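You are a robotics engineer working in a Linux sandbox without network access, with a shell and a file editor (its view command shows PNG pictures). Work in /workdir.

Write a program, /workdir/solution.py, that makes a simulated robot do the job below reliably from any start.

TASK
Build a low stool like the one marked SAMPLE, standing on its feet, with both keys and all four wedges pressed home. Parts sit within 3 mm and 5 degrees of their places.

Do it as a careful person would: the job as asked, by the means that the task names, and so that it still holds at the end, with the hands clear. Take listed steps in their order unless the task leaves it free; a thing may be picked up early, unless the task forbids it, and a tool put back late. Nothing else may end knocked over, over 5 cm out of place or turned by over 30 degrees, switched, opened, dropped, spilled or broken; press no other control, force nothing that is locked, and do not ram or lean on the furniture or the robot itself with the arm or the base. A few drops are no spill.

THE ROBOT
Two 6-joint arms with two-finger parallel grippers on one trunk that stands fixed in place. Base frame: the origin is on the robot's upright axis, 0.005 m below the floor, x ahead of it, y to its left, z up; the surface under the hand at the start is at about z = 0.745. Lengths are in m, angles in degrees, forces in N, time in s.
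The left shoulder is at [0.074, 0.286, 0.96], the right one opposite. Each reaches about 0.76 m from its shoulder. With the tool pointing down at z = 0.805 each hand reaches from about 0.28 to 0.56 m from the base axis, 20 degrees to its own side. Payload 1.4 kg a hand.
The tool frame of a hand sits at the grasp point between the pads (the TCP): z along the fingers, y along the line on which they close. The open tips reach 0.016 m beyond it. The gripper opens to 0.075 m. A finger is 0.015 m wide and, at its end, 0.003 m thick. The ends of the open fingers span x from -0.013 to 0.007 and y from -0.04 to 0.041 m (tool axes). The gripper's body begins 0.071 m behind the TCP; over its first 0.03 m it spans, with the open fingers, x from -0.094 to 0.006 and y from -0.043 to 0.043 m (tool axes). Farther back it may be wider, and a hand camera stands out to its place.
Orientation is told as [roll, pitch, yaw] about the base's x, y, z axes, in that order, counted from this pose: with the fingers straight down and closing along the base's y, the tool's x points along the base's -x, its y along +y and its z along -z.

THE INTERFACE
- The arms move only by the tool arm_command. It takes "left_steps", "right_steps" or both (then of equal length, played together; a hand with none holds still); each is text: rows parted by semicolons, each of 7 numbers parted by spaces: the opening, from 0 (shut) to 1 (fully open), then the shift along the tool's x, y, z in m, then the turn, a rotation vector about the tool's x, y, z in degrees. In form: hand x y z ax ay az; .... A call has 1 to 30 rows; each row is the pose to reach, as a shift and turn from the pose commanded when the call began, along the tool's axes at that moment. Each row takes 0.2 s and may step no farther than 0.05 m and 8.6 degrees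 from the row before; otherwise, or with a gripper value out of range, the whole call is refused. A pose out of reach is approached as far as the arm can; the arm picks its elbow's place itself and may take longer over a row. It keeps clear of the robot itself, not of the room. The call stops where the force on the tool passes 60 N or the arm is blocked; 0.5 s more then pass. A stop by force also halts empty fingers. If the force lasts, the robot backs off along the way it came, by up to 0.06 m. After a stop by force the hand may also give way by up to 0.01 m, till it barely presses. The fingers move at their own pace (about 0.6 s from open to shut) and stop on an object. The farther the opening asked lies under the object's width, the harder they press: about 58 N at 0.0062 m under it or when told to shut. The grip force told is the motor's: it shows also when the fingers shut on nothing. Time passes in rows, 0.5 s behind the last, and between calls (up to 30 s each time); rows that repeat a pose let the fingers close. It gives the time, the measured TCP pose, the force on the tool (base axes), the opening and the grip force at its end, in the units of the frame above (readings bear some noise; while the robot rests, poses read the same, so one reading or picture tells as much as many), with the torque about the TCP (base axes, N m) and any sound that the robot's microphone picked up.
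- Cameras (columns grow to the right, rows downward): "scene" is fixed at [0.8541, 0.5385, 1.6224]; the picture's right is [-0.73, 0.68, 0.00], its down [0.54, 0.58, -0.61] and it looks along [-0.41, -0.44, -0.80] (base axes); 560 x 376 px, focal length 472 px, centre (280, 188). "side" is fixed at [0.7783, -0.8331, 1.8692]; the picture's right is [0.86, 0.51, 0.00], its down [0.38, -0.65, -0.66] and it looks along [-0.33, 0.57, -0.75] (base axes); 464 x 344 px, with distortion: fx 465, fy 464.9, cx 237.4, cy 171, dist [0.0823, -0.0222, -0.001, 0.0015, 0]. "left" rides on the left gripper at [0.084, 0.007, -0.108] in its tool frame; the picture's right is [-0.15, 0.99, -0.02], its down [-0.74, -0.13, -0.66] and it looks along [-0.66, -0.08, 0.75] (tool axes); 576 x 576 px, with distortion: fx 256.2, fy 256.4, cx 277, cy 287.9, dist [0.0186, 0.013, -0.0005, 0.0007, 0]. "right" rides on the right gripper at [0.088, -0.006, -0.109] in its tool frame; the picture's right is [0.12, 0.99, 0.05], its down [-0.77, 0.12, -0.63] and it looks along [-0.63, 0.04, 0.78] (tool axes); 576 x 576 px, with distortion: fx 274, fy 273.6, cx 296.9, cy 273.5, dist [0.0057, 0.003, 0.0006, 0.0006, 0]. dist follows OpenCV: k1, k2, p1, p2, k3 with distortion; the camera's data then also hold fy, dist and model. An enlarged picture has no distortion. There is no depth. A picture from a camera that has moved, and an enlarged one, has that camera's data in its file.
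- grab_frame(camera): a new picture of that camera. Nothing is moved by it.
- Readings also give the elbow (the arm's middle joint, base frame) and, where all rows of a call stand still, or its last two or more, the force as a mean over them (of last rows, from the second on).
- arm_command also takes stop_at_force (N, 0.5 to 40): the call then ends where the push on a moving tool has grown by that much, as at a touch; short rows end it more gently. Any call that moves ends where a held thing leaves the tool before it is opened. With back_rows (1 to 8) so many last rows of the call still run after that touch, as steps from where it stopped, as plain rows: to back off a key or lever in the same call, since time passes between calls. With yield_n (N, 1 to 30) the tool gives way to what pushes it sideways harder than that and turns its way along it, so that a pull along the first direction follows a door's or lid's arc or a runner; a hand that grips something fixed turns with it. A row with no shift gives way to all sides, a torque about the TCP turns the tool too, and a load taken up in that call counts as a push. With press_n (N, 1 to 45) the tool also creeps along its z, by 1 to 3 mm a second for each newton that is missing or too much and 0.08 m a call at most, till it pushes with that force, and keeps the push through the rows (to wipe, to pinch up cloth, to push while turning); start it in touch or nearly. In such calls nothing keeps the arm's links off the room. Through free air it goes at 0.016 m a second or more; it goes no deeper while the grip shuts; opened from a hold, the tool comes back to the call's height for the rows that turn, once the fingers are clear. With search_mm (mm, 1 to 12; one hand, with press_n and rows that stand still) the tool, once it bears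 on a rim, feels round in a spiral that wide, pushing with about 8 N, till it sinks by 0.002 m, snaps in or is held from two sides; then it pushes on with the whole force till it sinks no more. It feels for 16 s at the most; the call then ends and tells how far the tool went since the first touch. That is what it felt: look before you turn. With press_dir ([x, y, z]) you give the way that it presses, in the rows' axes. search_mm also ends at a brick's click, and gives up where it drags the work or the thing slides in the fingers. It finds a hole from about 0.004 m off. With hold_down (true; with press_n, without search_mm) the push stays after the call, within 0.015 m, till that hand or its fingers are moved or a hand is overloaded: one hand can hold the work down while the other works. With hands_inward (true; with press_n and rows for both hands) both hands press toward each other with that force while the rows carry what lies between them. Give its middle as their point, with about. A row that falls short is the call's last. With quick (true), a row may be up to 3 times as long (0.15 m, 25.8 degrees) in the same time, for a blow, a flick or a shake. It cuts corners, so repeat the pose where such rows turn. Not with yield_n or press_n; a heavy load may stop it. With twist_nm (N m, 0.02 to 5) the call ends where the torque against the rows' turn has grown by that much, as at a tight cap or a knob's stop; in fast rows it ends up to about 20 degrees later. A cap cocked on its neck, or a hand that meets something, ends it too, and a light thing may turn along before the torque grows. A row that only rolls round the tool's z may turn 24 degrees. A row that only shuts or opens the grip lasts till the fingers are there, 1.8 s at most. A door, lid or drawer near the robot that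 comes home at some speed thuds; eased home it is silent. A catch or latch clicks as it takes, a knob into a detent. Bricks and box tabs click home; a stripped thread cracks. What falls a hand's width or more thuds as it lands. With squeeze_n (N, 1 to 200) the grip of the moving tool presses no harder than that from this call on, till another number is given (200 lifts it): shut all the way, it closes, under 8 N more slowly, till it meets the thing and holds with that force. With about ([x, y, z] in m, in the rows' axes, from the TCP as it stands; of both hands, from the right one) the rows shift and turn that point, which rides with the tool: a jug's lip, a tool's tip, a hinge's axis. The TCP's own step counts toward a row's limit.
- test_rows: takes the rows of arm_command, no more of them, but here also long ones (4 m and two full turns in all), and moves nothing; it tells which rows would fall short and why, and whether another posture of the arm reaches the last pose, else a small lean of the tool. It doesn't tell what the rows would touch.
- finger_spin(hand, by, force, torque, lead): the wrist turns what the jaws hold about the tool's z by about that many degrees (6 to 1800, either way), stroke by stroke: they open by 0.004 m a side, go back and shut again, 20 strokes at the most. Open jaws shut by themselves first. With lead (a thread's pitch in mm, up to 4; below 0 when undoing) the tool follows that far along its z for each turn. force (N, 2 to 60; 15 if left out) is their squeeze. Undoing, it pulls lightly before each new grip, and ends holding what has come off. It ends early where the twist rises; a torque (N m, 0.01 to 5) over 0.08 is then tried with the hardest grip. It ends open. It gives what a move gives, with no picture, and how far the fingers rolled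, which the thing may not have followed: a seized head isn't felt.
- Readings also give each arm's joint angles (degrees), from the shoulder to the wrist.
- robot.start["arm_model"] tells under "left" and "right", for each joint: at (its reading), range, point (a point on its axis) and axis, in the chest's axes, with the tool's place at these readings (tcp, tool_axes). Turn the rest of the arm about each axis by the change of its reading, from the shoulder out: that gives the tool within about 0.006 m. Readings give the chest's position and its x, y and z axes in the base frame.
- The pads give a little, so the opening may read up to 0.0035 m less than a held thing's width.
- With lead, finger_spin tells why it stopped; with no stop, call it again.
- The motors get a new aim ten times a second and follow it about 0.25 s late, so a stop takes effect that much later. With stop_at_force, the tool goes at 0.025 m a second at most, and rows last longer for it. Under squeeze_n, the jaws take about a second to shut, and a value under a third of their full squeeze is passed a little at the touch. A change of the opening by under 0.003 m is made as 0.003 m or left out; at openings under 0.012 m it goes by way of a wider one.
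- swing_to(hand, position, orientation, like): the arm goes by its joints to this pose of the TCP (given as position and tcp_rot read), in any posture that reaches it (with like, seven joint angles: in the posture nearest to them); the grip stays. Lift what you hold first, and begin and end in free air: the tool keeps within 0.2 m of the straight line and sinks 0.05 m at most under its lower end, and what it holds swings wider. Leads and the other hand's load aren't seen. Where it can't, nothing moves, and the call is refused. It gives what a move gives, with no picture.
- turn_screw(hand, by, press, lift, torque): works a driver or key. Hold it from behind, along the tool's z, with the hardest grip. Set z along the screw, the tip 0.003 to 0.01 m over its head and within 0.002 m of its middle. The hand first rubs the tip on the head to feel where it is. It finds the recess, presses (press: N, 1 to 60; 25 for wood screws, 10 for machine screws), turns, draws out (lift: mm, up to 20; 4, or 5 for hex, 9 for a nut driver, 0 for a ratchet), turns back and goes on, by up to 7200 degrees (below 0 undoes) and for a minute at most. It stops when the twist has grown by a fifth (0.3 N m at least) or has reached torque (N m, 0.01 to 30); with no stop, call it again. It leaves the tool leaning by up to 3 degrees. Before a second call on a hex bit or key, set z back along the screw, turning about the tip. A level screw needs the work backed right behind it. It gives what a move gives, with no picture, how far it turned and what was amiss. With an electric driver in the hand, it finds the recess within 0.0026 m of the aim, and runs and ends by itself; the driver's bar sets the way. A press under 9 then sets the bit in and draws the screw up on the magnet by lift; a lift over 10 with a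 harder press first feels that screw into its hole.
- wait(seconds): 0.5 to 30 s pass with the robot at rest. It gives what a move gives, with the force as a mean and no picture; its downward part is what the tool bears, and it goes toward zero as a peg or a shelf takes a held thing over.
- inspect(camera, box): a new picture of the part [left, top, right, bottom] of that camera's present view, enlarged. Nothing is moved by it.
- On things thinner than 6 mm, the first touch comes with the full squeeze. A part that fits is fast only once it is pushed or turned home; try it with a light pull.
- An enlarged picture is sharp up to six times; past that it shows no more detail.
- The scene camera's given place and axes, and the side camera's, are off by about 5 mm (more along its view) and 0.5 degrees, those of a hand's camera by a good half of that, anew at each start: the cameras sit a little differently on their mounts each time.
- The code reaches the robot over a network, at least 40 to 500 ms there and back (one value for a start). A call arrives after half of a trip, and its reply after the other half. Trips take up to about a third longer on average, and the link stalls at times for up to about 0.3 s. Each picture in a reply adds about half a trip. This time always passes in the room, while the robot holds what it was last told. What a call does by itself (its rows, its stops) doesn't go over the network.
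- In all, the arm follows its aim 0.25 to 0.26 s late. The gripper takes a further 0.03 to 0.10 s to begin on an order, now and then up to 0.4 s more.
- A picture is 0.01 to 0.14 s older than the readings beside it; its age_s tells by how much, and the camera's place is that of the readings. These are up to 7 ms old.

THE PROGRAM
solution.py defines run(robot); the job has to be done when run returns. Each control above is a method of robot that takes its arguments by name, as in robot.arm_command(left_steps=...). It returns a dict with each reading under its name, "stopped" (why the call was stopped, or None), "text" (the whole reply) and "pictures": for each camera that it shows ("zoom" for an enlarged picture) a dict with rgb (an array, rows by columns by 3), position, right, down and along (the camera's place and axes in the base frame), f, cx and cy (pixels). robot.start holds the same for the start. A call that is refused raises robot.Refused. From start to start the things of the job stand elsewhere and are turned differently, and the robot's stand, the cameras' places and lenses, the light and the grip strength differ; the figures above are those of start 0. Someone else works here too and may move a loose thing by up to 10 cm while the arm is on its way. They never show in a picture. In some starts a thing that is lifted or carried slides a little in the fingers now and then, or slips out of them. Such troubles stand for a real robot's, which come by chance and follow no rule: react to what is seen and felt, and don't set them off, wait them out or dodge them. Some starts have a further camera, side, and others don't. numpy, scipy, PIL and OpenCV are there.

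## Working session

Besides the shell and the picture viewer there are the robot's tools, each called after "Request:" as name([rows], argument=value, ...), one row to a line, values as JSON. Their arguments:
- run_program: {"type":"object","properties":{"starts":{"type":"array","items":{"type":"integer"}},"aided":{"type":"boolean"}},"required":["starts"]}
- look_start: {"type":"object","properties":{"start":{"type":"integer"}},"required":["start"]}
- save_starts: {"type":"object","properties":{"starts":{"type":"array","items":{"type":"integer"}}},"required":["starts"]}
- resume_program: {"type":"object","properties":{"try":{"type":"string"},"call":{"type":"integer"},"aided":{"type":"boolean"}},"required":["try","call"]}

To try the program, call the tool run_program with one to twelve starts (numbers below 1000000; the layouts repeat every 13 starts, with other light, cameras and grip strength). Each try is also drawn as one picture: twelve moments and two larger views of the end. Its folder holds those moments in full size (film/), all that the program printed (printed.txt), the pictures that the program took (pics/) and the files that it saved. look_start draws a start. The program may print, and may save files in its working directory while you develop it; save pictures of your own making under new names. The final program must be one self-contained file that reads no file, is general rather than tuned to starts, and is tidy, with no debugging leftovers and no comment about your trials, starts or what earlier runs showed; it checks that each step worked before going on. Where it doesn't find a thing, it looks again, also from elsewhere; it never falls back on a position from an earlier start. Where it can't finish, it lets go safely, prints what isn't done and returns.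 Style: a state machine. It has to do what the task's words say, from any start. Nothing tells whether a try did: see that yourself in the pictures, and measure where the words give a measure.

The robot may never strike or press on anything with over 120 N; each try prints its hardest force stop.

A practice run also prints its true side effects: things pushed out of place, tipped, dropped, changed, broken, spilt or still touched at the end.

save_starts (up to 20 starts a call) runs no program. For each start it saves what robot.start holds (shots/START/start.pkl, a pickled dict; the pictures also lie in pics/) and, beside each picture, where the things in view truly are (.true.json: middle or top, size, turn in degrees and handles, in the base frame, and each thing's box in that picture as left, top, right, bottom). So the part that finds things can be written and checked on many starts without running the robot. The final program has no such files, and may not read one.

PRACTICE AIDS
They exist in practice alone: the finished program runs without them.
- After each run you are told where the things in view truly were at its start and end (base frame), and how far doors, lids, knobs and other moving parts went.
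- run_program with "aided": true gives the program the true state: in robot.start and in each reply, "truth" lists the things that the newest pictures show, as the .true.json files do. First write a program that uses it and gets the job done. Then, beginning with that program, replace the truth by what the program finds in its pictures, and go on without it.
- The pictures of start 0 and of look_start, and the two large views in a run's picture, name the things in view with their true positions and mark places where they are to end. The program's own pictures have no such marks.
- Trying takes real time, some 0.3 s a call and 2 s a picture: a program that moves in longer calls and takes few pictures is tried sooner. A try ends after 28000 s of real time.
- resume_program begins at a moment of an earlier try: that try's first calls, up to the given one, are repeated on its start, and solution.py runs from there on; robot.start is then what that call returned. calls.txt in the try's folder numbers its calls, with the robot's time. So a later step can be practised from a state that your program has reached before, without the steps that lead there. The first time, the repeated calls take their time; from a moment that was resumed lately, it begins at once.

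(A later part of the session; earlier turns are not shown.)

```bash
cd /workdir && cat src/g_find.py; cat exp/inject.py; cat off.py; cat t53.py; cat exp/debug.py | head -120
```

```text
# ----------------------------------------------------------------------------
# Finding things
# ----------------------------------------------------------------------------

# Where the racks hold their parts, in millimetres from the rack's middle on the bench.
RACKED = {"end rack": [("end", (x, 0, 22)) for x in (-40, 40)],
          "key rack": [("key", (x, 27.5, 4)) for x in (-25, 35)] + [("wedge", (x, -27.5, 8)) for x in (-72, -24, 24, 72)]}
KEY_RACK_PLACE = (15.5, -164, 0)
LOOSE = ("board", "board", "stretcher", "foot", "foot")
WORK_AREA = np.array([(0.15, -0.8), (1.15, 0.9)])
# How far first poses may be off, in millimetres and degrees.
ON_BENCH = (8, 8, 0.01), (0.01, 0.01, 4)
FLAT = (3, 3, 0.01), (0.01, 0.01, 4)
ASKEW = 3, 6

Outline = collections.namedtuple("Outline", "T inner ring")


def scattered(points, count):
    """Some of the points, as far apart as they come."""
    chosen, gaps = [0], np.full(len(points), np.inf)
    while len(chosen) < min(count, len(points)):
        gaps = np.minimum(gaps, np.linalg.norm(points - points[chosen[-1]], axis=1))
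        chosen.append(int(gaps.argmax()))
    return points[chosen]


def inner_points(shape, count):
    points = np.random.default_rng(0).uniform(shape.low, shape.high, (6000, 3))
    return scattered(points[shape.gap(points) < -min(0.003, shape.radius / 40)], count)


def make_outline(shape, scale):
    """How a shape stands over the origin, with points within it and pairs of points of which one is seen beside it."""
    T, (width, length, height) = lying_pose(shape, scale, np.eye(3)), (shape.high - shape.low) * scale
    x, y = width / 2 + 0.008, length / 2 + 0.008
    border = np.vstack([np.linspace(a, b, 40) for a, b in itertools.pairwise([(x, y), (-x, y), (-x, -y), (x, -y), (x, y)])])
    ring = scattered(border, 32)
    return Outline(T, apply(T, inner_points(shape, 60) * scale),
                   np.array([np.column_stack([ring, np.full(len(ring), z)]) for z in (0, height)]))


class Finder:
    """Finds things by their outline in wood colour, then tests each find by its edges."""

    def __init__(self, rig):
        self.rig, self.scene = rig, rig.scene
        self.sample = self._add("sample", rig.bench)
        self.end_rack, self.key_rack = (self._add(kind, rig.bench) for kind in RACKED)
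        self.parts = [self._add(kind, rig.bench) for kind in LOOSE]
        for rack in (self.end_rack, self.key_rack):
            self.parts += [self._add(kind, rack, place) for kind, place in RACKED[rack.kind]]

    def _add(self, kind, parent, place=(0, 0, 0)):
        T = pose(np.array(place) * self.scene.scale / 1000)
        return self.scene.add(Node(kind, parent, T, None, "rack" if kind in RACKED else "wood"), (1.5, 1.5, 0.5), 1)

    def show(self, root, present):
        for node in self.scene.family(root):
            node.shape = SHAPES[node.kind] if present else None

    def missing(self):
        return [node for node in (self.sample, self.end_rack, self.key_rack, *self.parts) if node.shape is None]

    def guesses(self, node, view, timber):
        """First poses for a thing that stands on the bench, as (score, pose)."""
        scale = self.scene.scale
        if node is self.key_rack:
            beside = pose(np.array(KEY_RACK_PLACE) * scale / 1000)
            return [(1.0, self.end_rack.T @ flip @ beside) for flip in (np.eye(4), HALF_TURN) if self.end_rack.shape]
        return self.sweep(view, timber, make_outline(SHAPES["racked ends" if node is self.end_rack else node.kind], scale))

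    def trial(self, views, node, T, spread):
        """How well a thing fits some views from a first pose on, and the scene's poses with it."""
        scene = self.scene
        before, cov, parent = scene.snapshot(), scene.cov.copy(), node.parent
        scene.reset(node, self.rig.bench, T, *spread, WORLD)
        self.show(node, True)
        report = scene.fit(views)
        shares, weights = np.array([report.get(member, (0, 0)) for member in scene.family(node)]).T
        after = scene.snapshot()
        self.show(node, False)
        scene.restore(before)
        scene.cov, node.parent = cov, parent
        return shares @ np.sqrt(weights) / (np.sqrt(weights).sum() + 1), after

    def find(self, view):
        """Look in a view for the missing things that stand on the bench, and pose those that are found."""
        for group in ([self.sample], [self.end_rack], [self.key_rack], self.parts[:len(LOOSE)]):
            while self.find_one({node.kind: node for node in group if node.shape is None}.values(), view):
                pass

    def find_one(self, nodes, view):
        if not nodes:
            return False
        timber = self.timber(view)
        guesses = [(*guess, node) for node in nodes for guess in self.guesses(node, view, timber)]
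        best = (0.5, None, None)
        for _, T, node in sorted(guesses, key=lambda guess: -guess[0])[:6]:
            best = max(best, (*self.trial([view], node, T, ON_BENCH), node), key=lambda option: option[0])
            if DEBUG>1: print('   ',node.kind,round(_,2),T[:2,3].round(3),round(yaw_of(T)),'best',round(best[0],2))
            if best[0] > 0.7:
                break
        _, poses, node = best
        if node:
            self.scene.restore(poses)
            self.scene.reset(node, self.rig.bench, node.T, (80, 80, 0.01), (0.01, 0.01, 20), WORLD)
            self.show(node, True)
            self.scene.measure(view, node)
            self.scene.loosen(node, (1.5, 1.5, 0), (0, 0, 1), WORLD)
        return node is not None

    def stray_wood(self, view, kind):
        """Places on the bench where a view shows wood that no known thing accounts for, as (area, point)."""
        mask = cv2.morphologyEx(np.uint8(self.timber(view, kind in PINS) > 0.3), cv2.MORPH_OPEN, np.ones((3, 3), np.uint8))
        _, _, stats, centres = cv2.connectedComponentsWithStats(mask)
        camera = view.camera.world()
        rays = view.rays(centres[1:]) @ camera[:3, :3].T
        depths = (self.rig.floor() + 0.015 - camera[2, 3]) / np.minimum(rays[:, 2], -0.01)
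        points, areas = camera[:3, 3] + depths[:, None] * rays, stats[1:, cv2.CC_STAT_AREA] * (depths / view.focal[0]) ** 2
        return [(area, point) for area, point in zip(areas, points)
                if area > 0.25 * SHAPES[kind].radius * min(SHAPES[kind].radius, 0.03)
                and np.all((WORK_AREA[0] < point[:2]) & (point[:2] < WORK_AREA[1]))]

    def tumble(self, kind, views, point):
        """Poses near a point, turned in any way, at which a part lies within the stray wood of all views; best first."""
        shape, scale, floor, random = SHAPES[kind], self.scene.scale, self.rig.floor(), np.random.default_rng(0)
        cloud, radius = (inner_points(shape, 48) - shape.middle) * scale, shape.radius * scale
        timbers = [self.timber(view, kind in PINS) for view in views]

        def shade(points):
            return np.mean([lookup(timber, view.project(apply(inv(view.camera.world()), points)))
                            for view, timber in zip(views, timbers)], axis=0)

        def rate(places, turns):
            points = cloud @ turns.transpose(0, 2, 1) + places[:, None]
            return shade(points).mean(1) - 20 * np.maximum(floor - points[..., 2].min(1), 0)

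        places = random.uniform(-0.06, 0.06, (40000, 3)) + (*point[:2], max(point[2] - 0.04, floor + 0.06))
        places = random.choice(places[np.argsort(-shade(places[:, None])[:, 0])[:200]], 20000)
        turns = Rotation.from_quat(random.normal(size=(len(places), 4))).as_matrix()
        best = np.argsort(-rate(places, turns))[:60]
        places, turns = places[best], turns[best]
        for stride in np.geomspace(0.3, 0.015, 40):
            steps = stride * random.normal(size=(len(places), 20, 6)) * (np.arange(20) > 0)[:, None]
            places = (places[:, None] + 0.5 * radius * steps[..., :3]).reshape(-1, 3)
            turns = np.repeat(turns, 20, axis=0) @ turned(steps[..., 3:].reshape(-1, 3) * (0.5 + np.ptp(cloud, axis=0) / radius))
            scores = rate(places, turns).reshape(-1, 20)
            best = scores.argmax(1) + 20 * np.arange(len(scores))
            places, turns = places[best], turns[best]
        found = []
        for index in np.argsort(-scores.max(1)):
            T = pose(places[index] - floor * Z, turns[index]) @ pose(-shape.middle * scale)
            for twin in (plainest(kind, scale, twin) for twin in (T, T @ half_turn(kind, scale, Y))):
                if scores[index].max() > 0.15 and all(distance(twin, U) > radius / 4 or angle_between(twin, U) > 25 for U in found):
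                    found.append(twin)
                    if DEBUG>1: print('    tumble %.2f'%scores[index].max(),places[index]*1000,twin[2,:3]*100)
        return found

    def find_fallen(self, part, outlines, views, point):
        """Look for a part near a point, however it lies: by its outline in some views and its edges in the present ones."""
        scale, kind = self.scene.scale, part.kind
        starts = [(inv(self.rig.bench.T) @ part.world(), ASKEW)]
        for T in self.tumble(kind, outlines, point)[:6]:
            lie = lying_pose(SHAPES[kind], scale, RESTS[kind][rest_of(kind, T)])
            upright = T @ inv(lie)
            if tilt_of(upright) < 25 and upright[2, 3] < 0.006:
                starts.append((flat_pose(*upright[:2, 3], 0, yaw_of(upright)) @ lie, FLAT))
            starts.append((T, ASKEW))
        best = (0.55, None, None)
        for T, spread in starts:
            share, poses = self.trial(views, part, T, spread)
            if DEBUG: print('    trial',spread is FLAT,'%.2f'%share,T[:3,3]*1000,poses[0][self.scene.nodes.index(part)][2,:3]*100)
            best = max(best, (share + 0.03 * (spread is FLAT), poses, spread), key=lambda option: option[0])
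            if best[0] > 0.85:
                break
        _, poses, spread = best
        if poses:
            self.scene.restore(poses)
            self.scene.reset(part, self.rig.bench, part.T, *spread, WORLD)
            self.show(part, True)

    def near_edge(self, views):
        """The bench's edge toward the robot, as a pose on it whose y axis points inward. The racks stand square to it."""
        frame = self.key_rack.world() @ pose(SHAPES["key rack"].low * self.scene.scale * Y)
        along, inward = np.meshgrid(np.arange(-0.8, 0.1, 0.01), np.arange(0, -0.13, -0.002))
        points = apply(frame, np.dstack([along, inward, 0 * along]))
        steps = []
        for view in views:
            pixels = view.project(apply(inv(view.camera.world()), points))
            free = view.inside(pixels, 8) & (self.scene.cast(view, pixels.reshape(-1, 2))[1] < 0).reshape(along.shape)
            colour = cv2.blur(lookup(view.colour, pixels), (1, 5))[:, free.all(0)] if free.all(0).any() else None
            if colour is not None:
                steps.append(np.linalg.norm(colour[6:] - colour[:-6], axis=2) / (colour[3:-3, :, 0] + 30))
        if not steps:
            return frame
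        profile = np.minimum(np.hstack(steps), 0.3).mean(1)
        if DEBUG>1: print((profile*100).round().astype(int))
        first = np.flatnonzero(profile > 0.85 * profile.max())[0]
        return frame @ pose(inward[first + 3, 0] * Y) if profile.max() > 1.5 * np.median(profile) else frame

    def timber(self, view, dark=False):
        """A picture that is 1 on pale wood, or on dark, -1 off it and 0 where a known thing is in the way."""
        known = np.zeros(view.rgb.shape[:2], np.uint8)
        back = inv(view.camera.world())
        for node in self.scene.nodes:
            for piece in node.shape.pieces if node.shape and not (dark and node.stuff == "rack") else ():
                points = apply(back @ node.world(), piece * self.scene.size_of(node))
                if points[:, 2].min() > 0.02:
                    cv2.fillConvexPoly(known, cv2.convexHull(view.project(points).round().astype(np.int32)), 1)
        rim = 2 * math.ceil(view.focal[0] / 500) + 1
        known = cv2.dilate(known, np.ones((rim, rim), np.uint8)) | (view.border == 0)
        rgb = cv2.GaussianBlur(view.rgb.astype(np.float32), (0, 0), 1.0) + 6
        woodiness = 2.2 * np.log(rgb[..., 0] / rgb[..., 1]) if dark else cv2.GaussianBlur(view.wood, (0, 0), 1.0)
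        bench = view.project(apply(back, self._grid(0.01)))
        column, row = bench[view.inside(bench)].astype(int).T
        levels = woodiness[row, column][known[row, column] == 0]
        level = np.percentile(levels, 20 if dark else 35) if len(levels) else np.inf
        return np.float32(np.clip((woodiness - level - 0.42) / (0.12 if dark else 0.2), -1, 1) * (1 - known))

    def _grid(self, step):
        x, y = np.meshgrid(*(np.arange(low, high, step) for low, high in WORK_AREA.T))
        return np.column_stack([x.ravel(), y.ravel(), np.full(x.size, self.rig.floor())])

    def sweep(self, view, timber, outline):
        """The likeliest poses on the bench for an outline, as (score, pose)."""
        back = inv(view.camera.world()).astype(np.float32)

        def shade(spots, points):
            local = apply(back, spots).astype(np.float32)[:, None] + (points @ back[:3, :3].T).astype(np.float32)
            return lookup(timber, view.project(local))

        def rate(spots, yaw):
            R = rot(Z, yaw)
            inner = shade(spots, outline.inner @ R.T)
            ring = np.minimum(*(shade(spots, level @ R.T) for level in outline.ring))
            return sum(values.sum(1) / (np.abs(values).sum(1) + 0.25 * values.shape[1]) for values in (inner, -ring)) / 1.6

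        step = np.clip(np.ptp(outline.inner[:, :2], axis=0).min() / 3, 0.004, 0.012)
        spots = self._grid(step)
        core = outline.inner[np.argsort(np.linalg.norm(outline.inner[:, :2], axis=1))[:30:4]]
        spots = spots[shade(spots, core).max(1) > 0.5]
        if not len(spots):
            return []
        yaws = np.arange(0, 180, np.clip(np.degrees(1.3 * step / np.abs(outline.inner[:, :2]).max()), 4, 12))
        scores = np.array([rate(spots, yaw) for yaw in yaws])
        found = []
        while len(found) < 3 and scores.max() > 0.3:
            turn_index, spot = np.unravel_index(scores.argmax(), scores.shape)
            found.append((scores.max(), flat_pose(*spots[spot] - self.rig.floor() * Z, yaws[turn_index]) @ outline.T))
            near = np.linalg.norm(spots - spots[spot], axis=1) < 3.5 * step
            scores[np.ix_(np.abs(wrap(yaws - yaws[turn_index], 180)) < 20, near)] = -1
        return found


import fcntl,inspect as _ins
def _pop():
    with open('/workdir/cases.txt','r+') as f:
        fcntl.flock(f,fcntl.LOCK_EX); L=f.read().split('\n'); f.seek(0); f.truncate(); f.write('\n'.join(L[1:])); return L[0]
CASES=[]; JOB=[]
_play=Rig.play
def play(self,plans,hold=0,**o):
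    job=JOB[0] if JOB else None
    if job and CASES and job.carrier() in plans and len(plans)==1:
        arm=job.carrier(); slot,where,frac=CASES[0]; names=[f.function for f in _ins.stack(0)]
        ns=job.next_slot()
        ok=job.slots.index(ns)==slot and ns.kind==arm.load.kind and {'lift':'fetch' in names and 'glide' in names,'travel':'carry' in names and 'travel' in names,'lineup':'line_up' in names,'stop':'bring' in names and 'line_up' not in names}[where]
        if ok:
            CASES.pop(0); rows=plans[arm]; _play(self,{arm:rows[:max(1,int(len(rows)*frac))]},0)
            print('!! INJECT',slot,arm.load.kind,where,frac,'height %.0f'%(1000*(heights(self.scene.solid(arm.load,arm.load.world()[None]))[0]-self.floor())),'[%d]'%self.robot.n)
            if where!='stop':
                arm.grip=(arm.gripped+0.004)/FULL_OPENING; _play(self,{arm:[(arm.aim,arm.lean)]},4)
                arm.grip=0; _play(self,{arm:[(arm.aim,arm.lean)]},4)
            arm.aim=arm.q
            raise Setback('injected')
    return _play(self,plans,hold,**o)
Rig.play=play
_next=Job.next_step
def next_step(self):
    if not JOB:
        JOB.append(self); line=_pop(); print('!! CASE',line)
        for c in line.split(';'):
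            a,b,f=c.split(); CASES.append((int(a),b,float(f)))
        JOB.append(CASES[-1][0])
    st=_next(self)
    if not CASES and st.__name__=='fetch_part' and self.slots.index(self.next_slot())>max(JOB[1],4*(JOB[1]>1)):
        print('!! recovered [%d]'%self.rig.robot.n); return None
    return st
Job.next_step=next_step
"""offline helper: load the debug build and a state pickle"""
import os
os.environ['OMP_NUM_THREADS']=os.environ['OPENBLAS_NUM_THREADS']='1'
import sys,runpy,types
def env(path=None):
    src=''.join(open(f).read() for f in sorted(__import__('glob').glob('/workdir/src/?_*.py'))+['/workdir/exp/dbg.py','/workdir/exp/debug.py'])
    g={'__name__':'<run_path>'}; exec(compile(src,'solution.py','exec'),g); g['print']=print
    if path:
        class R: start={}; Refused=Exception
        spy=g['Spy'](R()); g['job'],g['state']=g['load'](path,spy)
    return g
import numpy as np
rng=np.random.default_rng(0)
def sim(rule,thr):
    fin=[];N=[]
    for _ in range(20000):
        h=rng.normal(3.3,1.2); mu=h+rng.normal(0.7,1.5); idle=n=0
        while h>thr and n<25:
            mu-=rule(h,idle); new=min(h,mu+rng.standard_t(6)*0.8); idle=idle+1 if new>h-0.4 else 0; h=new; n+=1
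        fin.append(h);N.append(n)
    fin=np.array(fin); return 'mean %.2f P<-2 %.3f P<-2.8 %.4f strokes %.1f'%(fin.mean(),(fin<-2).mean(),(fin<-2.8).mean(),np.mean(N))
print('old',sim(lambda h,i:0.3+0.5*h,0.3))
print('a',sim(lambda h,i:min(0.5*h-0.5+0.4*i,0.8*h+0.2,4),0.35))
print('b',sim(lambda h,i:min(0.4*h-0.6+0.4*i,0.8*h+0.2,4),0.35))
print('c',sim(lambda h,i:min(0.3*h-0.6+0.4*i,0.7*h+0.2,4),0.35))
print('d',sim(lambda h,i:min(0.3*h-0.6+0.4*i,0.7*h+0.2,4),0.5))
print('e',sim(lambda h,i:h*min(0.15*(i+1),0.8),0.4))
print('f',sim(lambda h,i:(h+0.3)*min(0.2*i,0.8),0.4))


import pickle,time,copy
np.set_printoptions(precision=1,suppress=True,linewidth=190)
KIND={'stool foot':'foot','stool end':'end','stool stretcher':'stretcher','seat board':'board','tusk key':'key','tenon wedge':'wedge'}
import builtins
_log=[]
def print(*a,**k):
    if not _log: _log.append(open('log.txt','w',buffering=1))
    builtins.print(*a,**k,file=_log[0])
    if LOUD or (a and isinstance(a[0],str) and a[0].startswith(('!!','Not done','Done'))): builtins.print(*a,**k)
LOUD=False
class Spy:
    def __init__(s,robot): s._r=robot; s.start=robot.start; s.Refused=robot.Refused; s.truth=robot.start.get('truth'); s.n=0; s.t=0
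    def __getattr__(s,k):
        if k.startswith('__'): raise AttributeError(k)
        def f(**kw):
            r=getattr(s._r,k)(**kw); s.n+=1
            if r.get('truth'): s.truth=r['truth']
            if 'left_position' in r:
                with open('readings.txt','a') as f: f.write('%d %s rows %s '%(s.n,k,[(h[0],kw[h+'_steps'].count(';')+1) for h in HANDS if h+'_steps' in kw])+' '.join('%s p%s F%s w%.1f g%.0f'%(h[0],np.array(r[h+'_position'])*1000,np.array(r.get(h+'_mean force',r[h+'_ft_force'])),r[h+'_width']*1000,r[h+'_grasp_force']) for h in HANDS if h+'_steps' in kw)+'\n')
            if 'heard' in r['text'] and 'heard' not in r: print('KEYS',list(r))
            for l in r['text'].split('\n'):
                if not l.startswith(('time','left_','right_','chest','left joints','right joints','truth')) and 'left_position' in r and l.strip(): print('   >> [%d]'%s.n,l[:200])
            return r
        return f
class Debug:
    n=0; t0=time.time()
    def __gt__(s,o): return False
    def looked(s,hands,views,report,subjects):
        sc=hands.scene; robot=hands.rig.robot; out=[]
        for n in subjects:
            t='%s %.2f/%d'%(n.kind,*report.get(n,(0,0)))
            if robot.truth and n.shape:
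                c=apply(n.world(),n.shape.middle*sc.scale); ts=[x for x in robot.truth if KIND.get(x['name'])==n.kind]
                if ts:
                    x=min(ts,key=lambda x:np.linalg.norm(x['centre']-c)); t+=' e%s z%s t%s'%((c-x['centre'])*1000,np.round(1000*(x['foot_top_z'][0]-s.z0),1),x.get('tilt'))
            out.append(t)
        print('  look %d [%d] %s'%(s.n,robot.n,''.join(v.camera.kind[:2].replace('le','L').replace('ri','R').replace('sc','c').replace('si','s') for v in views)),' | '.join(out),s.inno,'  low:',rep({n:v for n,v in report.items() if v[0]<0.55 and v[1]>5 and n not in subjects}))
        show([np.pad(o,((0,576-o.shape[0]),(0,576-o.shape[1]),(0,0))) for o in (overlay(sc,v,1)[:576,:576] for v in views)],'look%03d.jpg'%s.n,min(3,len(views))); s.n+=1
    def moved(s,rig,node,a,b,after,how):
        sa,w=a[node]; sb=b.get(node,(0,0))[0]
        if sb>sa+0.04+1.5/w:
            D=inv(after[0][rig.scene.nodes.index(node)])@node.T
            print('   MOVED',node.kind,'in',node.parent.kind,'%.2f->%.2f/%d'%(sa,sb,w),D[:3,3]*1000,np.degrees(rotvec(D)),how)
    def plan(s,part,p):
        print(' PLAN',part.kind,p.arm.hand,'at',apply(p.grasp,PAD)*1000,'close','xyz'[np.abs(p.grasp[:3,1]).argmax()],'tilt',round(math.degrees(math.asin(np.clip(-p.grasp[2,0],-1,1)))),'to',p.way[-1][:3,3]*1000,round(yaw_of(p.way[-1])))
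    def setback(s,job,e):
        import traceback
        print('!! [%d]'%job.rig.robot.n,str(e)[:90],[f.name for f in traceback.extract_tb(e.__traceback__)][1:4],[a.load.kind for a in job.rig.arms.values() if a.load])
    def final(s,job):
        for sl in job.slots: print('   final',sl.kind,job.offset(sl.part,job.home(sl))*1000,np.degrees(rotvec(inv(job.home(sl))@sl.part.world())),sl.pushes,sl.driven)
    def state(s,job,state):
        robot=job.rig.robot
        print('STATE',state.__name__,'call',robot.n,'real %.0f cpu %.0f'%(time.time()-s.t0,time.process_time()),'scale %.3f floor %.1f'%(job.scene.scale,job.rig.floor()*1000))
        if state.__name__ in ('next_step','recover','search'): dump(job,state.__name__,'state_%03d.pkl'%robot.n)
def dump(job,name,path):
    class P(pickle.Pickler):
        def persistent_id(s,o):
            if isinstance(o,Spy): return ('robot',)
            for k,v in SHAPES.items():
                if o is v: return ('shape',k)
            if isinstance(o,type) and globals().get(o.__name__) is o and o.__module__==Job.__module__: return ('class',o.__name__)
        def reducer_override(s,o):
            if type(o).__module__==Job.__module__ and not isinstance(o,type):
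                if isinstance(o,tuple): return type(o),tuple(o)
                return object.__new__,(type(o),),o.__dict__
            return NotImplemented
    r=job.rig.robot
    start={k:v for k,v in r.start.items()}
    with open(path,'wb') as f: P(f).dump((job,name,r.n,Debug.n if 0 else DEBUG.n,DEBUG.z0,start))
def load(path,robot):
    class U(pickle.Unpickler):
        def persistent_load(s,p): return robot if p[0]=='robot' else SHAPES[p[1]] if p[0]=='shape' else globals()[p[1]]
    job,name,robot.n,DEBUG.n,DEBUG.z0,robot.start=U(open(path,'rb')).load()
    for sl in job.slots:
        sl.__dict__.setdefault('limit',0.0)
    return job,getattr(job,name)
DEBUG=Debug()
_fit=Rig.fit
def fit(self,views,*a,**k):
    sc=self.scene; v0=sc.values.copy(); P=sc.cov.copy(); cams={n:self.cameras[n].world() for n in HANDS}
    r=_fit(self,views,*a,**k); DEBUG.inno=''
    for n,arm in self.arms.items():
        if any(v.camera is arm.camera for v in views):
            H=np.zeros((6,len(P))); H[:,arm.tool.slot]=arm.tool.basis
            d=H@(sc.values-v0); DEBUG.inno+=' %s:chi%.0f/%.1fmm'%(n[0],d@np.linalg.solve(H@P@H.T,d),1000*np.linalg.norm(d[:3]))
    return r
Rig.fit=fit
RESUME=None
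_run=run
def run(robot):
    robot=Spy(robot); DEBUG.z0=robot.truth[0]['foot_top_z'][0] if robot.truth else 0.74
    if robot.truth and not RESUME: DEBUG.z0=[t for t in robot.truth if t['name']=='seat board'][0]['foot_top_z'][0]; print('true floor',DEBUG.z0,'scale',[t for t in robot.truth if t['name']=='seat board'][0]['size'][0]/.28)
    try:
        if RESUME:
            now=dict(robot.start)
            def miss(p):
                job,_=load(p,robot); return sum(np.abs(a.q-np.delete(np.array(now[h+'_joint angles']),2)).sum() for h,a in job.rig.arms.items())
            job,state=load(min(RESUME.split(),key=miss),robot); job.run(state)
        else: _run(robot)
    except Exception as e:
        import traceback; print(traceback.format_exc())
        print('!! CRASH [%d]'%robot.n,repr(e),[f.name for f in traceback.extract_tb(e.__traceback__)][2:])
```

```bash
cd /workdir && export OMP_NUM_THREADS=1; python3 fin.py 047_start26 047_start27 047_start28 047_start29 047_start30 047_start31 047_start32 047_start33 047_start35 047_start36 047_start38 2>&1 | tail -40; cat fin.py
```

```text
047_start26 f(.1,-.1,.1|0) f(.3,-.3,.2|1) e(.4,.2,0|0) s(0,0,-.4|0) e(-.2,-.2,0|0) k(-.2,0,-.8|0) k(.3,-.2,-1.0|1) b(.1,.2,0|0) b(.3,.2,0|0) w(.1,.3,.1|1) w(.1,.3,.1|0) w(-.1,-.1,.2|2) w(.7,-.1,.2|1)
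047_start27 f(-.6,.2,0|0) f(.5,-.1,.1|0) e(-.1,.2,.1|0) s(0,0,-.2|0) e(.1,-.2,.1|0) k(-.5,-.1,-.6|1) k(1.0,.1,-.5|1) b(-.1,-.1,.2|0) b(0,.2,.1|0) w(.1,.3,.3|0) w(.2,.4,.3|0) w(-.4,-.1,.3|1) w(-.4,-.1,.3|0)
047_start28 f(-.4,-.1,0|0) f(.1,-.3,.1|0) e(.1,.3,.1|0) s(0,0,-.3|0) e(0,-.3,.1|0) k(-.7,-.4,-.7|0) k(.4,-.3,-.4|1) b(.2,.2,.1|0) b(0,0,0|0) w(0,.3,.3|0) w(-.1,.4,.3|1) w(.1,-.3,.3|1) w(.1,-.2,.3|1)
047_start29 f(-.5,.4,.2|0) f(.2,-.7,.2|0) e(0,.1,.1|0) s(0,0,-.3|0) e(.2,-.3,.1|0) k(-.4,-.1,-.1|0) k(.6,.1,-.7|1) b(0,0,.1|0) b(.3,.1,.1|0) w(-.3,.2,.3|1) w(-.1,.2,.3|0) w(0,-.3,.3|1) w(.5,-.3,.3|0)
047_start30 f(.1,-.5,0|0) f(.1,.5,.1|0) e(.2,-.1,0|0) s(0,0,-.4|0) e(-.1,.3,.1|0) k(-.6,-.3,-.2|1) k(.3,-.1,-1.7|0) b(.2,.1,0|0) b(.3,.1,0|0) w(0,-.2,.2|0) w(0,-.1,.2|0) w(-.1,.2,.3|0) w(.1,.3,.3|1)
047_start31 f(-1.0,-.2,.1|0) f(-.1,-.2,.2|0) e(-.5,.2,.1|0) s(0,0,-.3|0) e(.1,.1,.1|0) k(-.4,-.2,.1|0) k(.2,.3,-1.1|0) b(.2,.2,.1|0) b(.2,.2,.1|0) w(-.2,.1,.3|1) w(-.2,.2,.3|1) w(0,.1,.3|1) w(.3,.2,.3|0)
047_start32 f(-.3,.3,0|0) f(-.2,-.2,.1|0) e(.1,0,0|0) s(0,0,-.4|0) e(0,-.1,.1|0) k(-.4,.2,-.7|1) k(.7,.2,-.1|1) b(-.2,-.2,0|0) b(.2,0,0|0) w(.1,0,.2|0) w(.3,.1,.2|0) w(-.1,0,.3|0) w(0,0,.2|0)
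047_start33 f(-.3,.1,0|0) f(-.2,0,0|0) e(.1,.2,0|0) s(0,0,-.5|0) e(.1,-.3,0|0) k(0,0,-1.2|0) k(0,.5,-.4|1) b(-.1,.3,0|0) b(.1,0,0|0) w(-.2,.3,.2|1) w(-.1,.3,.2|1) w(.2,-.2,.2|0) w(.2,-.3,.2|0)
047_start35 f(-.7,-.1,.1|0) f(0,-.5,.2|0) e(-.1,-.1,.1|0) s(0,0,-.3|0) e(.1,-.2,.1|0) k(-.3,-.2,-.2|1) k(.8,-.2,.4|1) b(-.3,0,.1|0) b(0,-.1,.1|0) w(0,-.1,.3|0) w(.3,0,.3|0) w(-.4,-.2,.3|1) w(-.2,-.1,.3|0)
047_start36 f(-1.0,.1,.1|1) f(0,.4,.3|1) e(0,.4,.1|0) s(0,0,-.5|0) e(-.2,.1,.1|0) k(-.8,-.2,-.2|1) k(.2,.1,-1.5|1) b(-.1,.2,.1|0) b(.2,.1,.1|0) w(-.2,.3,.2|0) w(-.2,.5,.3|1) w(-.4,0,.3|1) w(.2,.1,.3|0)
047_start38 f(0,0,0|1) f(.1,-.2,.1|0) e(.1,-.3,.1|0) s(0,0,-.4|0) e(.1,0,.1|0) k(-.3,-.1,-.8|0) k(.1,.1,-.9|0) b(.3,.1,.1|0) b(0,.1,0|0) w(-.1,-.2,.3|0) w(.1,-.2,.2|1) w(.1,.2,.3|0) w(-.1,.2,.3|0)
import sys,re,numpy as np
for d in sys.argv[1:]:
    L=[l for l in open('runs/%s/log.txt'%d) if l.startswith('   final')][-13:]
    print(d,' '.join('%s(%s|%.0f)'%(m[1][0],','.join('%.1f'%float(v) for v in m[2].split()),np.linalg.norm([float(v) for v in m[3].split()])) for m in (re.match(r'   final (\w+) \[(.*?)\] \[(.*?)\]',l) for l in L)).replace('-0.0','0').replace('0.0','0').replace('0.','.'))
```

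```bash
cd /workdir && grep -n "def seek" -A32 src/d_vision.py; grep -n '!!' runs/047_start37/log.txt | head -20; grep -n '!!' runs/046_start3/log.txt | head -20;  grep -n '!!' runs/046_start0/log.txt | head -12; grep -n '!!' runs/046_start6/log.txt | head -12; grep -n '!!' runs/046_start8/log.txt | head -14; ls runs | tail -40 | tr '\n' ' '
```

```text
322:    def seek(self, views, node):
323-        """Search for one thing in all views together, everything else staying where it is."""
324-        marks, own = [self.marks(view) for view in views], np.isin(np.arange(len(self.cov)), node.slot)
325-        sights = [(view, m[m.owner == self.nodes.index(node)]) for view, m in zip(views, marks)]
326-        return self.search(sights, self.cov * np.outer(own, own))
327-
328-    # -- fine fit ------------------------------------------------------------
329-
330-    @staticmethod
331-    def match(view, m, reach):
332-        """For each mark, the offset of the likeliest step across it, and how marked that step is."""
333-        steps = np.arange(-reach - 1.5, reach + 1.6, 0.5)
334-        line = m.pixel[:, None] + steps[:, None] * m.normal[:, None]
335-        colour = np.mean([lookup(view.colour, line + k * m.tangent[:, None]) for k in (-2, -1, 0, 1, 2)], axis=0)
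336-        change = colour[:, 4:] + colour[:, 3:-1] - colour[:, 1:-3] - colour[:, :-4]
337-        steps = steps[2:-2]
338-        size = np.linalg.norm(change, axis=2)
339-        contrast = size / (colour[:, 2:-2, 0] + 30)
340-        woody = lookup(view.wood, line[:, 4:]) - lookup(view.wood, line[:, :-4])
341-        sense = np.where(woody * m.wood[:, None] < 0, 0.15, 1.0) * np.where(change[..., 0] * m.lit[:, None] < 0, 0.4, 1.0)
342-        peak = np.pad((size[:, 1:-1] >= size[:, :-2]) & (size[:, 1:-1] > size[:, 2:]), ((0, 0), (1, 1)))
343-        strength = peak * sense * contrast ** 2 / (contrast ** 2 + 0.2 ** 2)
344-        best = np.clip((strength * np.exp(-0.5 * (steps / (0.5 * reach)) ** 2)).argmax(1), 1, len(steps) - 2)
345-        rows = np.arange(len(m))
346-        before, at, after = (size[rows, best + k] for k in (-1, 0, 1))
347-        fraction = np.clip(0.5 * (before - after) / np.minimum(before - 2 * at + after, -1e-6), -0.5, 0.5)
348-        return steps[best] + 0.5 * fraction, strength[rows, best]
349-
350-    def _weights(self, view, m, strength):
351-        """The information of each mark; marks along one edge share their errors."""
352-        _, line, counts = np.unique(m.owner * 1000 + m.edge, return_inverse=True, return_counts=True)
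353-        variance = 0.3 ** 2 + (0.00012 * view.focal[0] / m.point[:, 2]) ** 2
354-        return strength * np.where(m.clean, 1.0, 0.25) / variance / np.maximum(counts[line] / 3, 1)
81:!! [142] stopped in row 5 (right hand): the held thing left the tool; the commanded pose is now the ['fit_stretcher', 'carry', 'go'] ['end', 'stretcher']
84:!! lost stretcher [150]
105:!! found stretcher moved 59 turned 93 up [  0.  100.   -0.8] low -0 [175]
112:!! [181] no stretcher can be brought to its place ['shift_part'] []
127:!! [206] no stretcher can be brought to its place ['shift_part'] []
142:!! [230] no stretcher can be brought to its place ['shift_part'] []
157:!! [254] no stretcher can be brought to its place ['shift_part'] []
172:!! [278] no stretcher can be brought to its place ['shift_part'] []
187:!! [302] no stretcher can be brought to its place ['shift_part'] []
15:!! CASE 3 travel 0.5;5 lineup 1.0
78:!! INJECT 3 stretcher travel 0.5 height 172 [136]
81:!! [138] injected ['fit_stretcher', 'carry', 'go'] ['end', 'stretcher']
84:!! lost stretcher [147]
99:!! [160] no free way for the right arm ['search', 'search_near', 'look_round'] ['end']
113:!! found stretcher moved 94 turned 43 up [  0.   0. 100.] low -0 [178]
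124:!! [187] the stretcher isn't where it should be ['shift_part', 'move', 'fetch'] []
126:!! lost stretcher [192]
143:!! found stretcher moved 30 turned 90 up [  -0.  -100.    -0.4] low 0 [215]
157:!! [234] no stretcher can be brought to its place ['shift_part'] []
172:!! [257] no stretcher can be brought to its place ['shift_part'] []
187:!! [280] no stretcher can be brought to its place ['shift_part'] []
202:!! [303] no stretcher can be brought to its place ['shift_part'] []
15:!! CASE 2 travel 0.4;5 travel 0.5
57:!! INJECT 2 end travel 0.4 height 89 [99]
59:!! [101] injected ['set_end', 'carry', 'go'] ['end']
61:!! lost end [106]
81:!! found end moved 107 turned 116 up [-100.    0.    0.] low 0 [129]
133:!! [225] no end can be brought to its place ['shift_part'] ['end']
146:!! [241] no end can be brought to its place ['shift_part'] ['end']
159:!! [257] no end can be brought to its place ['shift_part'] ['end']
172:!! [274] no end can be brought to its place ['shift_part'] ['end']
185:!! [291] no end can be brought to its place ['shift_part'] ['end']
199:!! [312] no end can be brought to its place ['shift_part'] ['end']
212:!! [329] no end can be brought to its place ['shift_part'] ['end']
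15:!! CASE 1 travel 0.5;2 lineup 1.0;3 lineup 1.0
45:!! INJECT 1 foot travel 0.5 height 90 [80]
47:!! [82] injected ['clear_site', 'move', 'carry'] ['foot']
49:!! lost foot [87]
65:!! found foot moved 13 turned 97 up [100.  -0.  -0.] low 0 [110]
70:!! [112] the site can't be cleared ['clear_site'] []
187:!! [118] there is no place to build the stool ['choose_site'] []
304:!! [124] there is no place to build the stool ['choose_site'] []
421:!! [130] there is no place to build the stool ['choose_site'] []
538:!! [136] there is no place to build the stool ['choose_site'] []
655:!! [142] there is no place to build the stool ['choose_site'] []
772:!! [148] there is no place to build the stool ['choose_site'] []
15:!! CASE 4 travel 0.6
44:!! [70] the foot isn't where it should be ['clear_site', 'move', 'fetch'] []
46:!! lost foot [74]
57:!! found foot moved 56 turned 0 up [  0.   0. 100.] low -0 [81]
121:!! INJECT 4 end travel 0.6 height 113 [202]
124:!! [204] injected ['set_end', 'carry', 'go'] ['end', 'end']
127:!! lost end [211]
144:!! [236] no free way for the right arm ['search', 'search_near', 'look_round'] ['end']
164:!! [270] no free way for the right arm ['search', 'search_near', 'look_round'] ['end']
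188:!! found end moved 119 turned 95 up [  -0. -100.   -0.] low 0 [319]
199:!! [330] no end can be brought to its place ['shift_part'] ['end']
212:!! [346] no end can be brought to its place ['shift_part'] ['end']
225:!! [362] no end can be brought to its place ['shift_part'] ['end']
238:!! [378] no end can be brought to its place ['shift_part'] ['end']
039_start5 039_start6 039_start7 039_start9 040_start2 041_start12 042_start7 043_start13 043_start14 043_start15 043_start16 043_start17 043_start18 043_start19 043_start20 043_start21 043_start23 043_start24 043_start25 044_start15 045_start15 046_start0 046_start1 046_start3 046_start5 046_start6 046_start8 047_start26 047_start27 047_start28 047_start29 047_start30 047_start31 047_start32 047_start33 047_start35 047_start36 047_start37 047_start38 x 
```

```bash
cd /workdir; sed -n 84,143p runs/046_start3/log.txt | cut -c1-200
```

```text
!! lost stretcher [147]
STATE next_step call 148 real 233 cpu 41 scale 0.954 floor 735.9
  look 48 [150] cs     low: foot:0.24/49
   MOVED foot in bench 0.24->0.88/49 [-19.4 -38.7   0. ] [ 0.   0.  11.5] shoved
  look 49 [150] cs foot 0.88/48 e[-0.   0.9  2.4] z0.0 t0    low: 
STATE search call 150 real 235 cpu 42 scale 0.954 floor 735.9
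  look 50 [155] csLR   l:chi0/0.1mm r:chi1/0.5mm   low: 
  spots [[ 405.4 -191.5  750.9]
 [ 451.2 -248.2  761. ]
 [ 406.4 -170.6  750.9]
 [ 406.3 -144.7  750.9]
 [ 409.1  -94.5  750.9]
 [ 644.5  305.6  735.9]]
  look 51 [160] RLcs   l:chi0/0.1mm r:chi0/0.2mm   low: 
Setback in search: no free way for the right arm
!! [160] no free way for the right arm ['search', 'search_near', 'look_round'] ['end']
STATE recover call 160 real 251 cpu 46 scale 0.954 floor 735.9
  look 52 [164] Lc end 0.90/156 e[-0.2  0.4  1.9] z6.0 t0  l:chi6/1.2mm   low: 
STATE next_step call 166 real 260 cpu 47 scale 0.954 floor 735.9
  look 53 [168] cs     low: 
STATE search call 168 real 261 cpu 47 scale 0.954 floor 735.9
  look 54 [173] csLR   l:chi0/0.2mm r:chi1/0.3mm   low: 
  spots [[ 401.6 -230.3  736. ]
 [ 451.2 -248.2  761.1]
 [ 405.8 -186.   751. ]
 [ 405.8 -183.1  751. ]
 [ 406.  -145.   751. ]
 [ 408.9  -94.7  751. ]]
  look 55 [178] RRcs   r:chi1/0.3mm   low: 
!! found stretcher moved 94 turned 43 up [  0.   0. 100.] low -0 [178]
STATE next_step call 178 real 276 cpu 51 scale 0.954 floor 736.0
  look 56 [180] cs     low: stretcher:0.21/68
   MOVED stretcher in bench 0.23->0.42/68 [-0. -0. -0.] [0. 0. 0.] shoved
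  look 57 [180] cs stretcher 0.42/65 e[-12.7  -7.7  11.9] z0.0 t90    low: 
STATE fetch_part call 180 real 278 cpu 52 scale 0.954 floor 736.0
STATE shift_part call 180 real 280 cpu 54 scale 0.954 floor 736.0
  look 58 [184] L end 0.91/87 e[-0.5  1.1  2.3] z6.0 t0  l:chi4/1.0mm   low: stretcher:0.46/53
 PLAN stretcher right at [23.8  0.  19.1] close y tilt 8 to [ 519.4 -364.6  735.9] 4
  look 59 [187] R stretcher 0.27/105 e[-6.2 11.2 11.9] z0.0 t90  r:chi0/0.5mm   low: 
Setback in shift_part: the stretcher isn't where it should be
!! [187] the stretcher isn't where it should be ['shift_part', 'move', 'fetch'] []
STATE recover call 187 real 294 cpu 56 scale 0.954 floor 735.9
!! lost stretcher [192]
STATE next_step call 192 real 298 cpu 56 scale 0.954 floor 735.9
  look 60 [194] cs     low: 
STATE search call 194 real 299 cpu 56 scale 0.954 floor 735.9
  look 61 [199] csLR   l:chi1/0.4mm r:chi3/0.9mm   low: 
  spots [[ 405.9 -144.8  750.9]
 [ 400.8 -154.8  756.9]
 [ 405.9 -142.3  750.9]
 [ 406.1 -176.4  750.9]
 [ 405.1 -191.4  750.9]
 [ 321.1 -324.5  735.9]]
  look 62 [205] RLRcs   l:chi1/0.3mm r:chi2/0.3mm   low: 
  look 63 [210] RLcs   l:chi0/0.0mm r:chi1/0.3mm   low: 
  look 64 [215] RLcs   l:chi0/0.0mm r:chi1/0.8mm   low: 
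    trial False 0.18 [ 400.5 -154.7   -0. ] [ -0.  -0. 100.]
    trial False 0.85 [ 425.5 -162.1   13.2] [  0.  100.   -0.3]
  look 65 [215] RLcs stretcher 0.90/325 e[-1.5  1.3  2.6] z0.0 t90  l:chi0/0.0mm r:chi0/0.1mm   low: 
!! found stretcher moved 30 turned 90 up [  -0.  -100.    -0.4] low 0 [215]
```

```bash
cd /workdir && sed -n 81,135p runs/046_start0/log.txt | cut -c1-200; ls runs/046_start0/*.pkl runs/046_start3/*.pkl runs/046_start6/*.pkl runs/046_start8/*.pkl runs/047_start37/*.pkl | sed 's/runs.//; s/state_//; s/.pkl//' | tr '\n' ' ' | cut -c1-3500
```

```text
!! found end moved 107 turned 116 up [-100.    0.    0.] low 0 [129]
STATE next_step call 129 real 190 cpu 35 scale 0.988 floor 746.9
  look 40 [131] cs     low: 
STATE fetch_part call 131 real 192 cpu 35 scale 0.988 floor 746.9
 PLAN end right at [-0.   0.  88.9] close x tilt 16 to [364.5   3.7 770.6] -90
  look 41 [133] R end 0.97/114 e[-1.9 -0.8  2. ] z4.0 t0  r:chi2/1.5mm   low: 
  look 42 [135] R end 0.90/130 e[-1.9 -0.8  2. ] z4.0 t0  r:chi1/0.9mm   low: 
  look 43 [139] R end 0.90/122 e[-1.4 -0.6  2. ] z43.0 t1  r:chi1/0.7mm   low: 
STATE next_step call 139 real 205 cpu 37 scale 0.988 floor 746.8
  look 44 [141] cs     low: 
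STATE set_end call 141 real 207 cpu 37 scale 0.988 floor 746.8
  look 45 [143] R end 0.88/94 e[-0.9 -0.5  1.6] z41.0 t0 | foot 0.91/52 e[-1.5 -0.3  1.7] z0.0 t0  r:chi0/0.4mm   low: 
  look 46 [148] RLcs end 0.67/446 e[-1.6 -1.3  1.2] z27.0 t0 | foot 0.95/497 e[-1.5 -0.4  1.6] z0.0 t0  l:chi1/0.6mm r:chi1/1.0mm   low: 
  look 47 [151] R end 0.87/92 e[-1.4 -0.5  1.7] z9.0 t0 | foot 0.91/59 e[-1.6  0.1  1.6] z0.0 t0  r:chi0/0.4mm   low: 
  look 48 [155] R end 0.91/90 e[-1.4 -0.3  1.9] z6.0 t0  r:chi2/0.8mm   low: 
STATE next_step call 155 real 232 cpu 41 scale 0.988 floor 746.8
  look 49 [157] cs     low: 
STATE hold_first_end call 157 real 233 cpu 41 scale 0.988 floor 746.8
 PLAN end left at [ 0.   0.  88.9] close x tilt 8 to [365.   69.1 770.5] -90
  look 50 [160] L end 0.87/90 e[-1.3 -0.1  1.9] z6.0 t0  l:chi3/1.6mm   low: 
  look 51 [162] L end 0.87/101 e[-1.3 -0.2  1.9] z6.0 t0  l:chi2/1.2mm   low: 
  look 52 [169] LRcs end 0.87/420 e[-0.8  1.1  2.2] z9.0 t1  l:chi1/0.6mm r:chi2/1.4mm   low: 
STATE next_step call 169 real 251 cpu 44 scale 0.988 floor 746.9
  look 53 [171] cs     low: 
STATE fetch_part call 171 real 258 cpu 44 scale 0.988 floor 746.9
 PLAN stretcher right at [49.4 -0.  19.8] close y tilt 32 to [365.  -24.8 802.2] -90
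  look 54 [173] R stretcher 0.95/126 e[-1.8  1.2  1.5] z0.0 t0  r:chi4/1.0mm   low: 
  look 55 [175] R stretcher 0.91/138 e[-1.7  1.1  1.5] z0.0 t0  r:chi1/0.5mm   low: 
  look 56 [179] R stretcher 0.92/125 e[-0.7  1.4  1.7] z38.0 t1  r:chi2/1.1mm   low: 
STATE next_step call 179 real 275 cpu 46 scale 0.988 floor 746.7
  look 57 [181] cs     low: 
STATE fit_stretcher call 181 real 277 cpu 46 scale 0.988 floor 746.7
  look 58 [183] R stretcher 0.90/98 e[-1.3  1.6  1.4] z67.0 t2  r:chi2/0.8mm   low: 
  look 59 [186] Lcs end 0.90/238 e[-0.5  2.   2. ] z9.0 t1  l:chi0/0.2mm   low: 
  look 60 [192] RLLcs stretcher 0.94/331 e[-0.5  1.7  2.3] z57.0 t1 | end 0.89/475 e[-0.4  2.1  2. ] z9.0 t1  l:chi0/0.1mm r:chi2/0.4mm   low: 
  look 61 [196] RL stretcher 0.94/198 e[-1.1  2.   1.8] z59.0 t1 | end 0.84/87 e[-0.2  2.1  2.1] z9.0 t1  l:chi0/0.1mm r:chi2/0.8mm   low: 
   thread 0 [43.2  1.4  0.3] [ 0.2 -0.   0.4] [-3.9 -1.9 -1. ] [ 3.7 -3.5 -2.4]
  look 62 [199] RL stretcher 0.90/220 e[-0.5  2.   1.4] z57.0 t1 | end 0.86/96 e[-1.   1.9  1.9] z8.0 t1  l:chi0/0.1mm r:chi1/0.8mm   low: 
   thread 0 [0.2 0.5 0.1] [ 0.1 -0.4  0.2] [-3.3 -2.8 -1. ] [ 3.3 -2.3 -2.5]
  look 63 [207] RLcs stretcher 0.97/329 e[-1.1  1.2  1.8] z51.0 t2  l:chi0/0.1mm r:chi5/1.5mm   low: 
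STATE next_step call 207 real 334 cpu 53 scale 0.988 floor 746.7
  look 64 [209] cs     low: 
STATE level_stretcher call 209 real 336 cpu 53 scale 0.988 floor 746.7
  look 65 [217] LLcs stretcher 0.97/445 e[-0.7  1.8  1.8] z55.0 t0  l:chi2/0.4mm   low: 
   tip miss [ 1.   1.6 -2.9]
  look 66 [223] LLcs stretcher 0.97/434 e[-0.4  1.3  2.2] z58.0 t0  l:chi1/0.6mm   low: 
   tip miss [-0.8  1.1 -0.1]
STATE next_step call 223 real 351 cpu 54 scale 0.988 floor 746.8
  look 67 [225] cs     low: 
STATE fetch_part call 225 real 352 cpu 55 scale 0.988 floor 746.8
STATE shift_part call 225 real 352 cpu 55 scale 0.988 floor 746.8
Setback in shift_part: no end can be brought to its place
!! [225] no end can be brought to its place ['shift_part'] ['end']
STATE recover call 225 real 353 cpu 55 scale 0.988 floor 746.8
  look 68 [231] LRcs end 0.92/251 e[-0.4  1.3  2.1] z11.0 t2  l:chi5/1.2mm r:chi1/0.3mm   low: 
046_start0/028 046_start0/047 046_start0/066 046_start0/085 046_start0/096 046_start0/101 046_start0/107 046_start0/109 046_start0/129 046_start0/139 046_start0/155 046_start0/169 046_start0/179 046_start0/207 046_start0/223 046_start0/225 046_start0/233 046_start0/239 046_start0/241 046_start0/249 046_start0/255 046_start0/257 046_start0/265 046_start0/272 046_start0/274 046_start0/282 046_start0/289 046_start0/291 046_start0/299 046_start0/310 046_start0/312 046_start0/320 046_start0/327 046_start0/329 046_start0/337 046_start3/028 046_start3/047 046_start3/065 046_start3/082 046_start3/093 046_start3/110 046_start3/123 046_start3/133 046_start3/138 046_start3/148 046_start3/150 046_start3/160 046_start3/166 046_start3/168 046_start3/178 046_start3/187 046_start3/192 046_start3/194 046_start3/215 046_start3/228 046_start3/234 046_start3/239 046_start3/251 046_start3/257 046_start3/262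 046_start3/274 046_start3/280 046_start3/285 046_start3/297 046_start3/303 046_start3/308 046_start6/028 046_start6/049 046_start6/068 046_start6/082 046_start6/088 046_start6/090 046_start6/110 046_start6/112 046_start6/116 046_start6/118 046_start6/122 046_start6/124 046_start6/128 046_start6/130 046_start6/134 046_start6/136 046_start6/140 046_start6/142 046_start6/146 046_start6/148 046_start6/152 046_start6/154 046_start6/158 046_start8/028 046_start8/048 046_start8/066 046_start8/070 046_start8/074 046_start8/076 046_start8/081 046_start8/098 046_start8/109 046_start8/128 046_start8/142 046_start8/153 046_start8/181 046_start8/189 046_start8/199 046_start8/204 046_start8/212 046_start8/214 046_start8/236 046_start8/242 046_start8/244 046_start8/270 046_start8/277 046_start8/279 046_start8/319 046_start8/328 046_start8/330 046_start8/337 046_start8/344 046_start8/346 046_start8/353 046_start8/360 046_start8/362 046_start8/369 046_start8/376 046_start8/378 046_start8/385 046_start8/392 047_start37/028 047_start37/047 047_start37/066 047_start37/085 047_start37/096 047_start37/115 047_start37/129 047_start37/139 047_start37/142 047_start37/151 047_start37/153 047_start37/175 047_start37/181 047_start37/186 047_start37/200 047_start37/206 047_start37/211 047_start37/224 047_start37/230 047_start37/235 047_start37/248 047_start37/254 047_start37/259 047_start37/272 047_start37/278 047_start37/283 047_start37/296 047_start37/302 
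```

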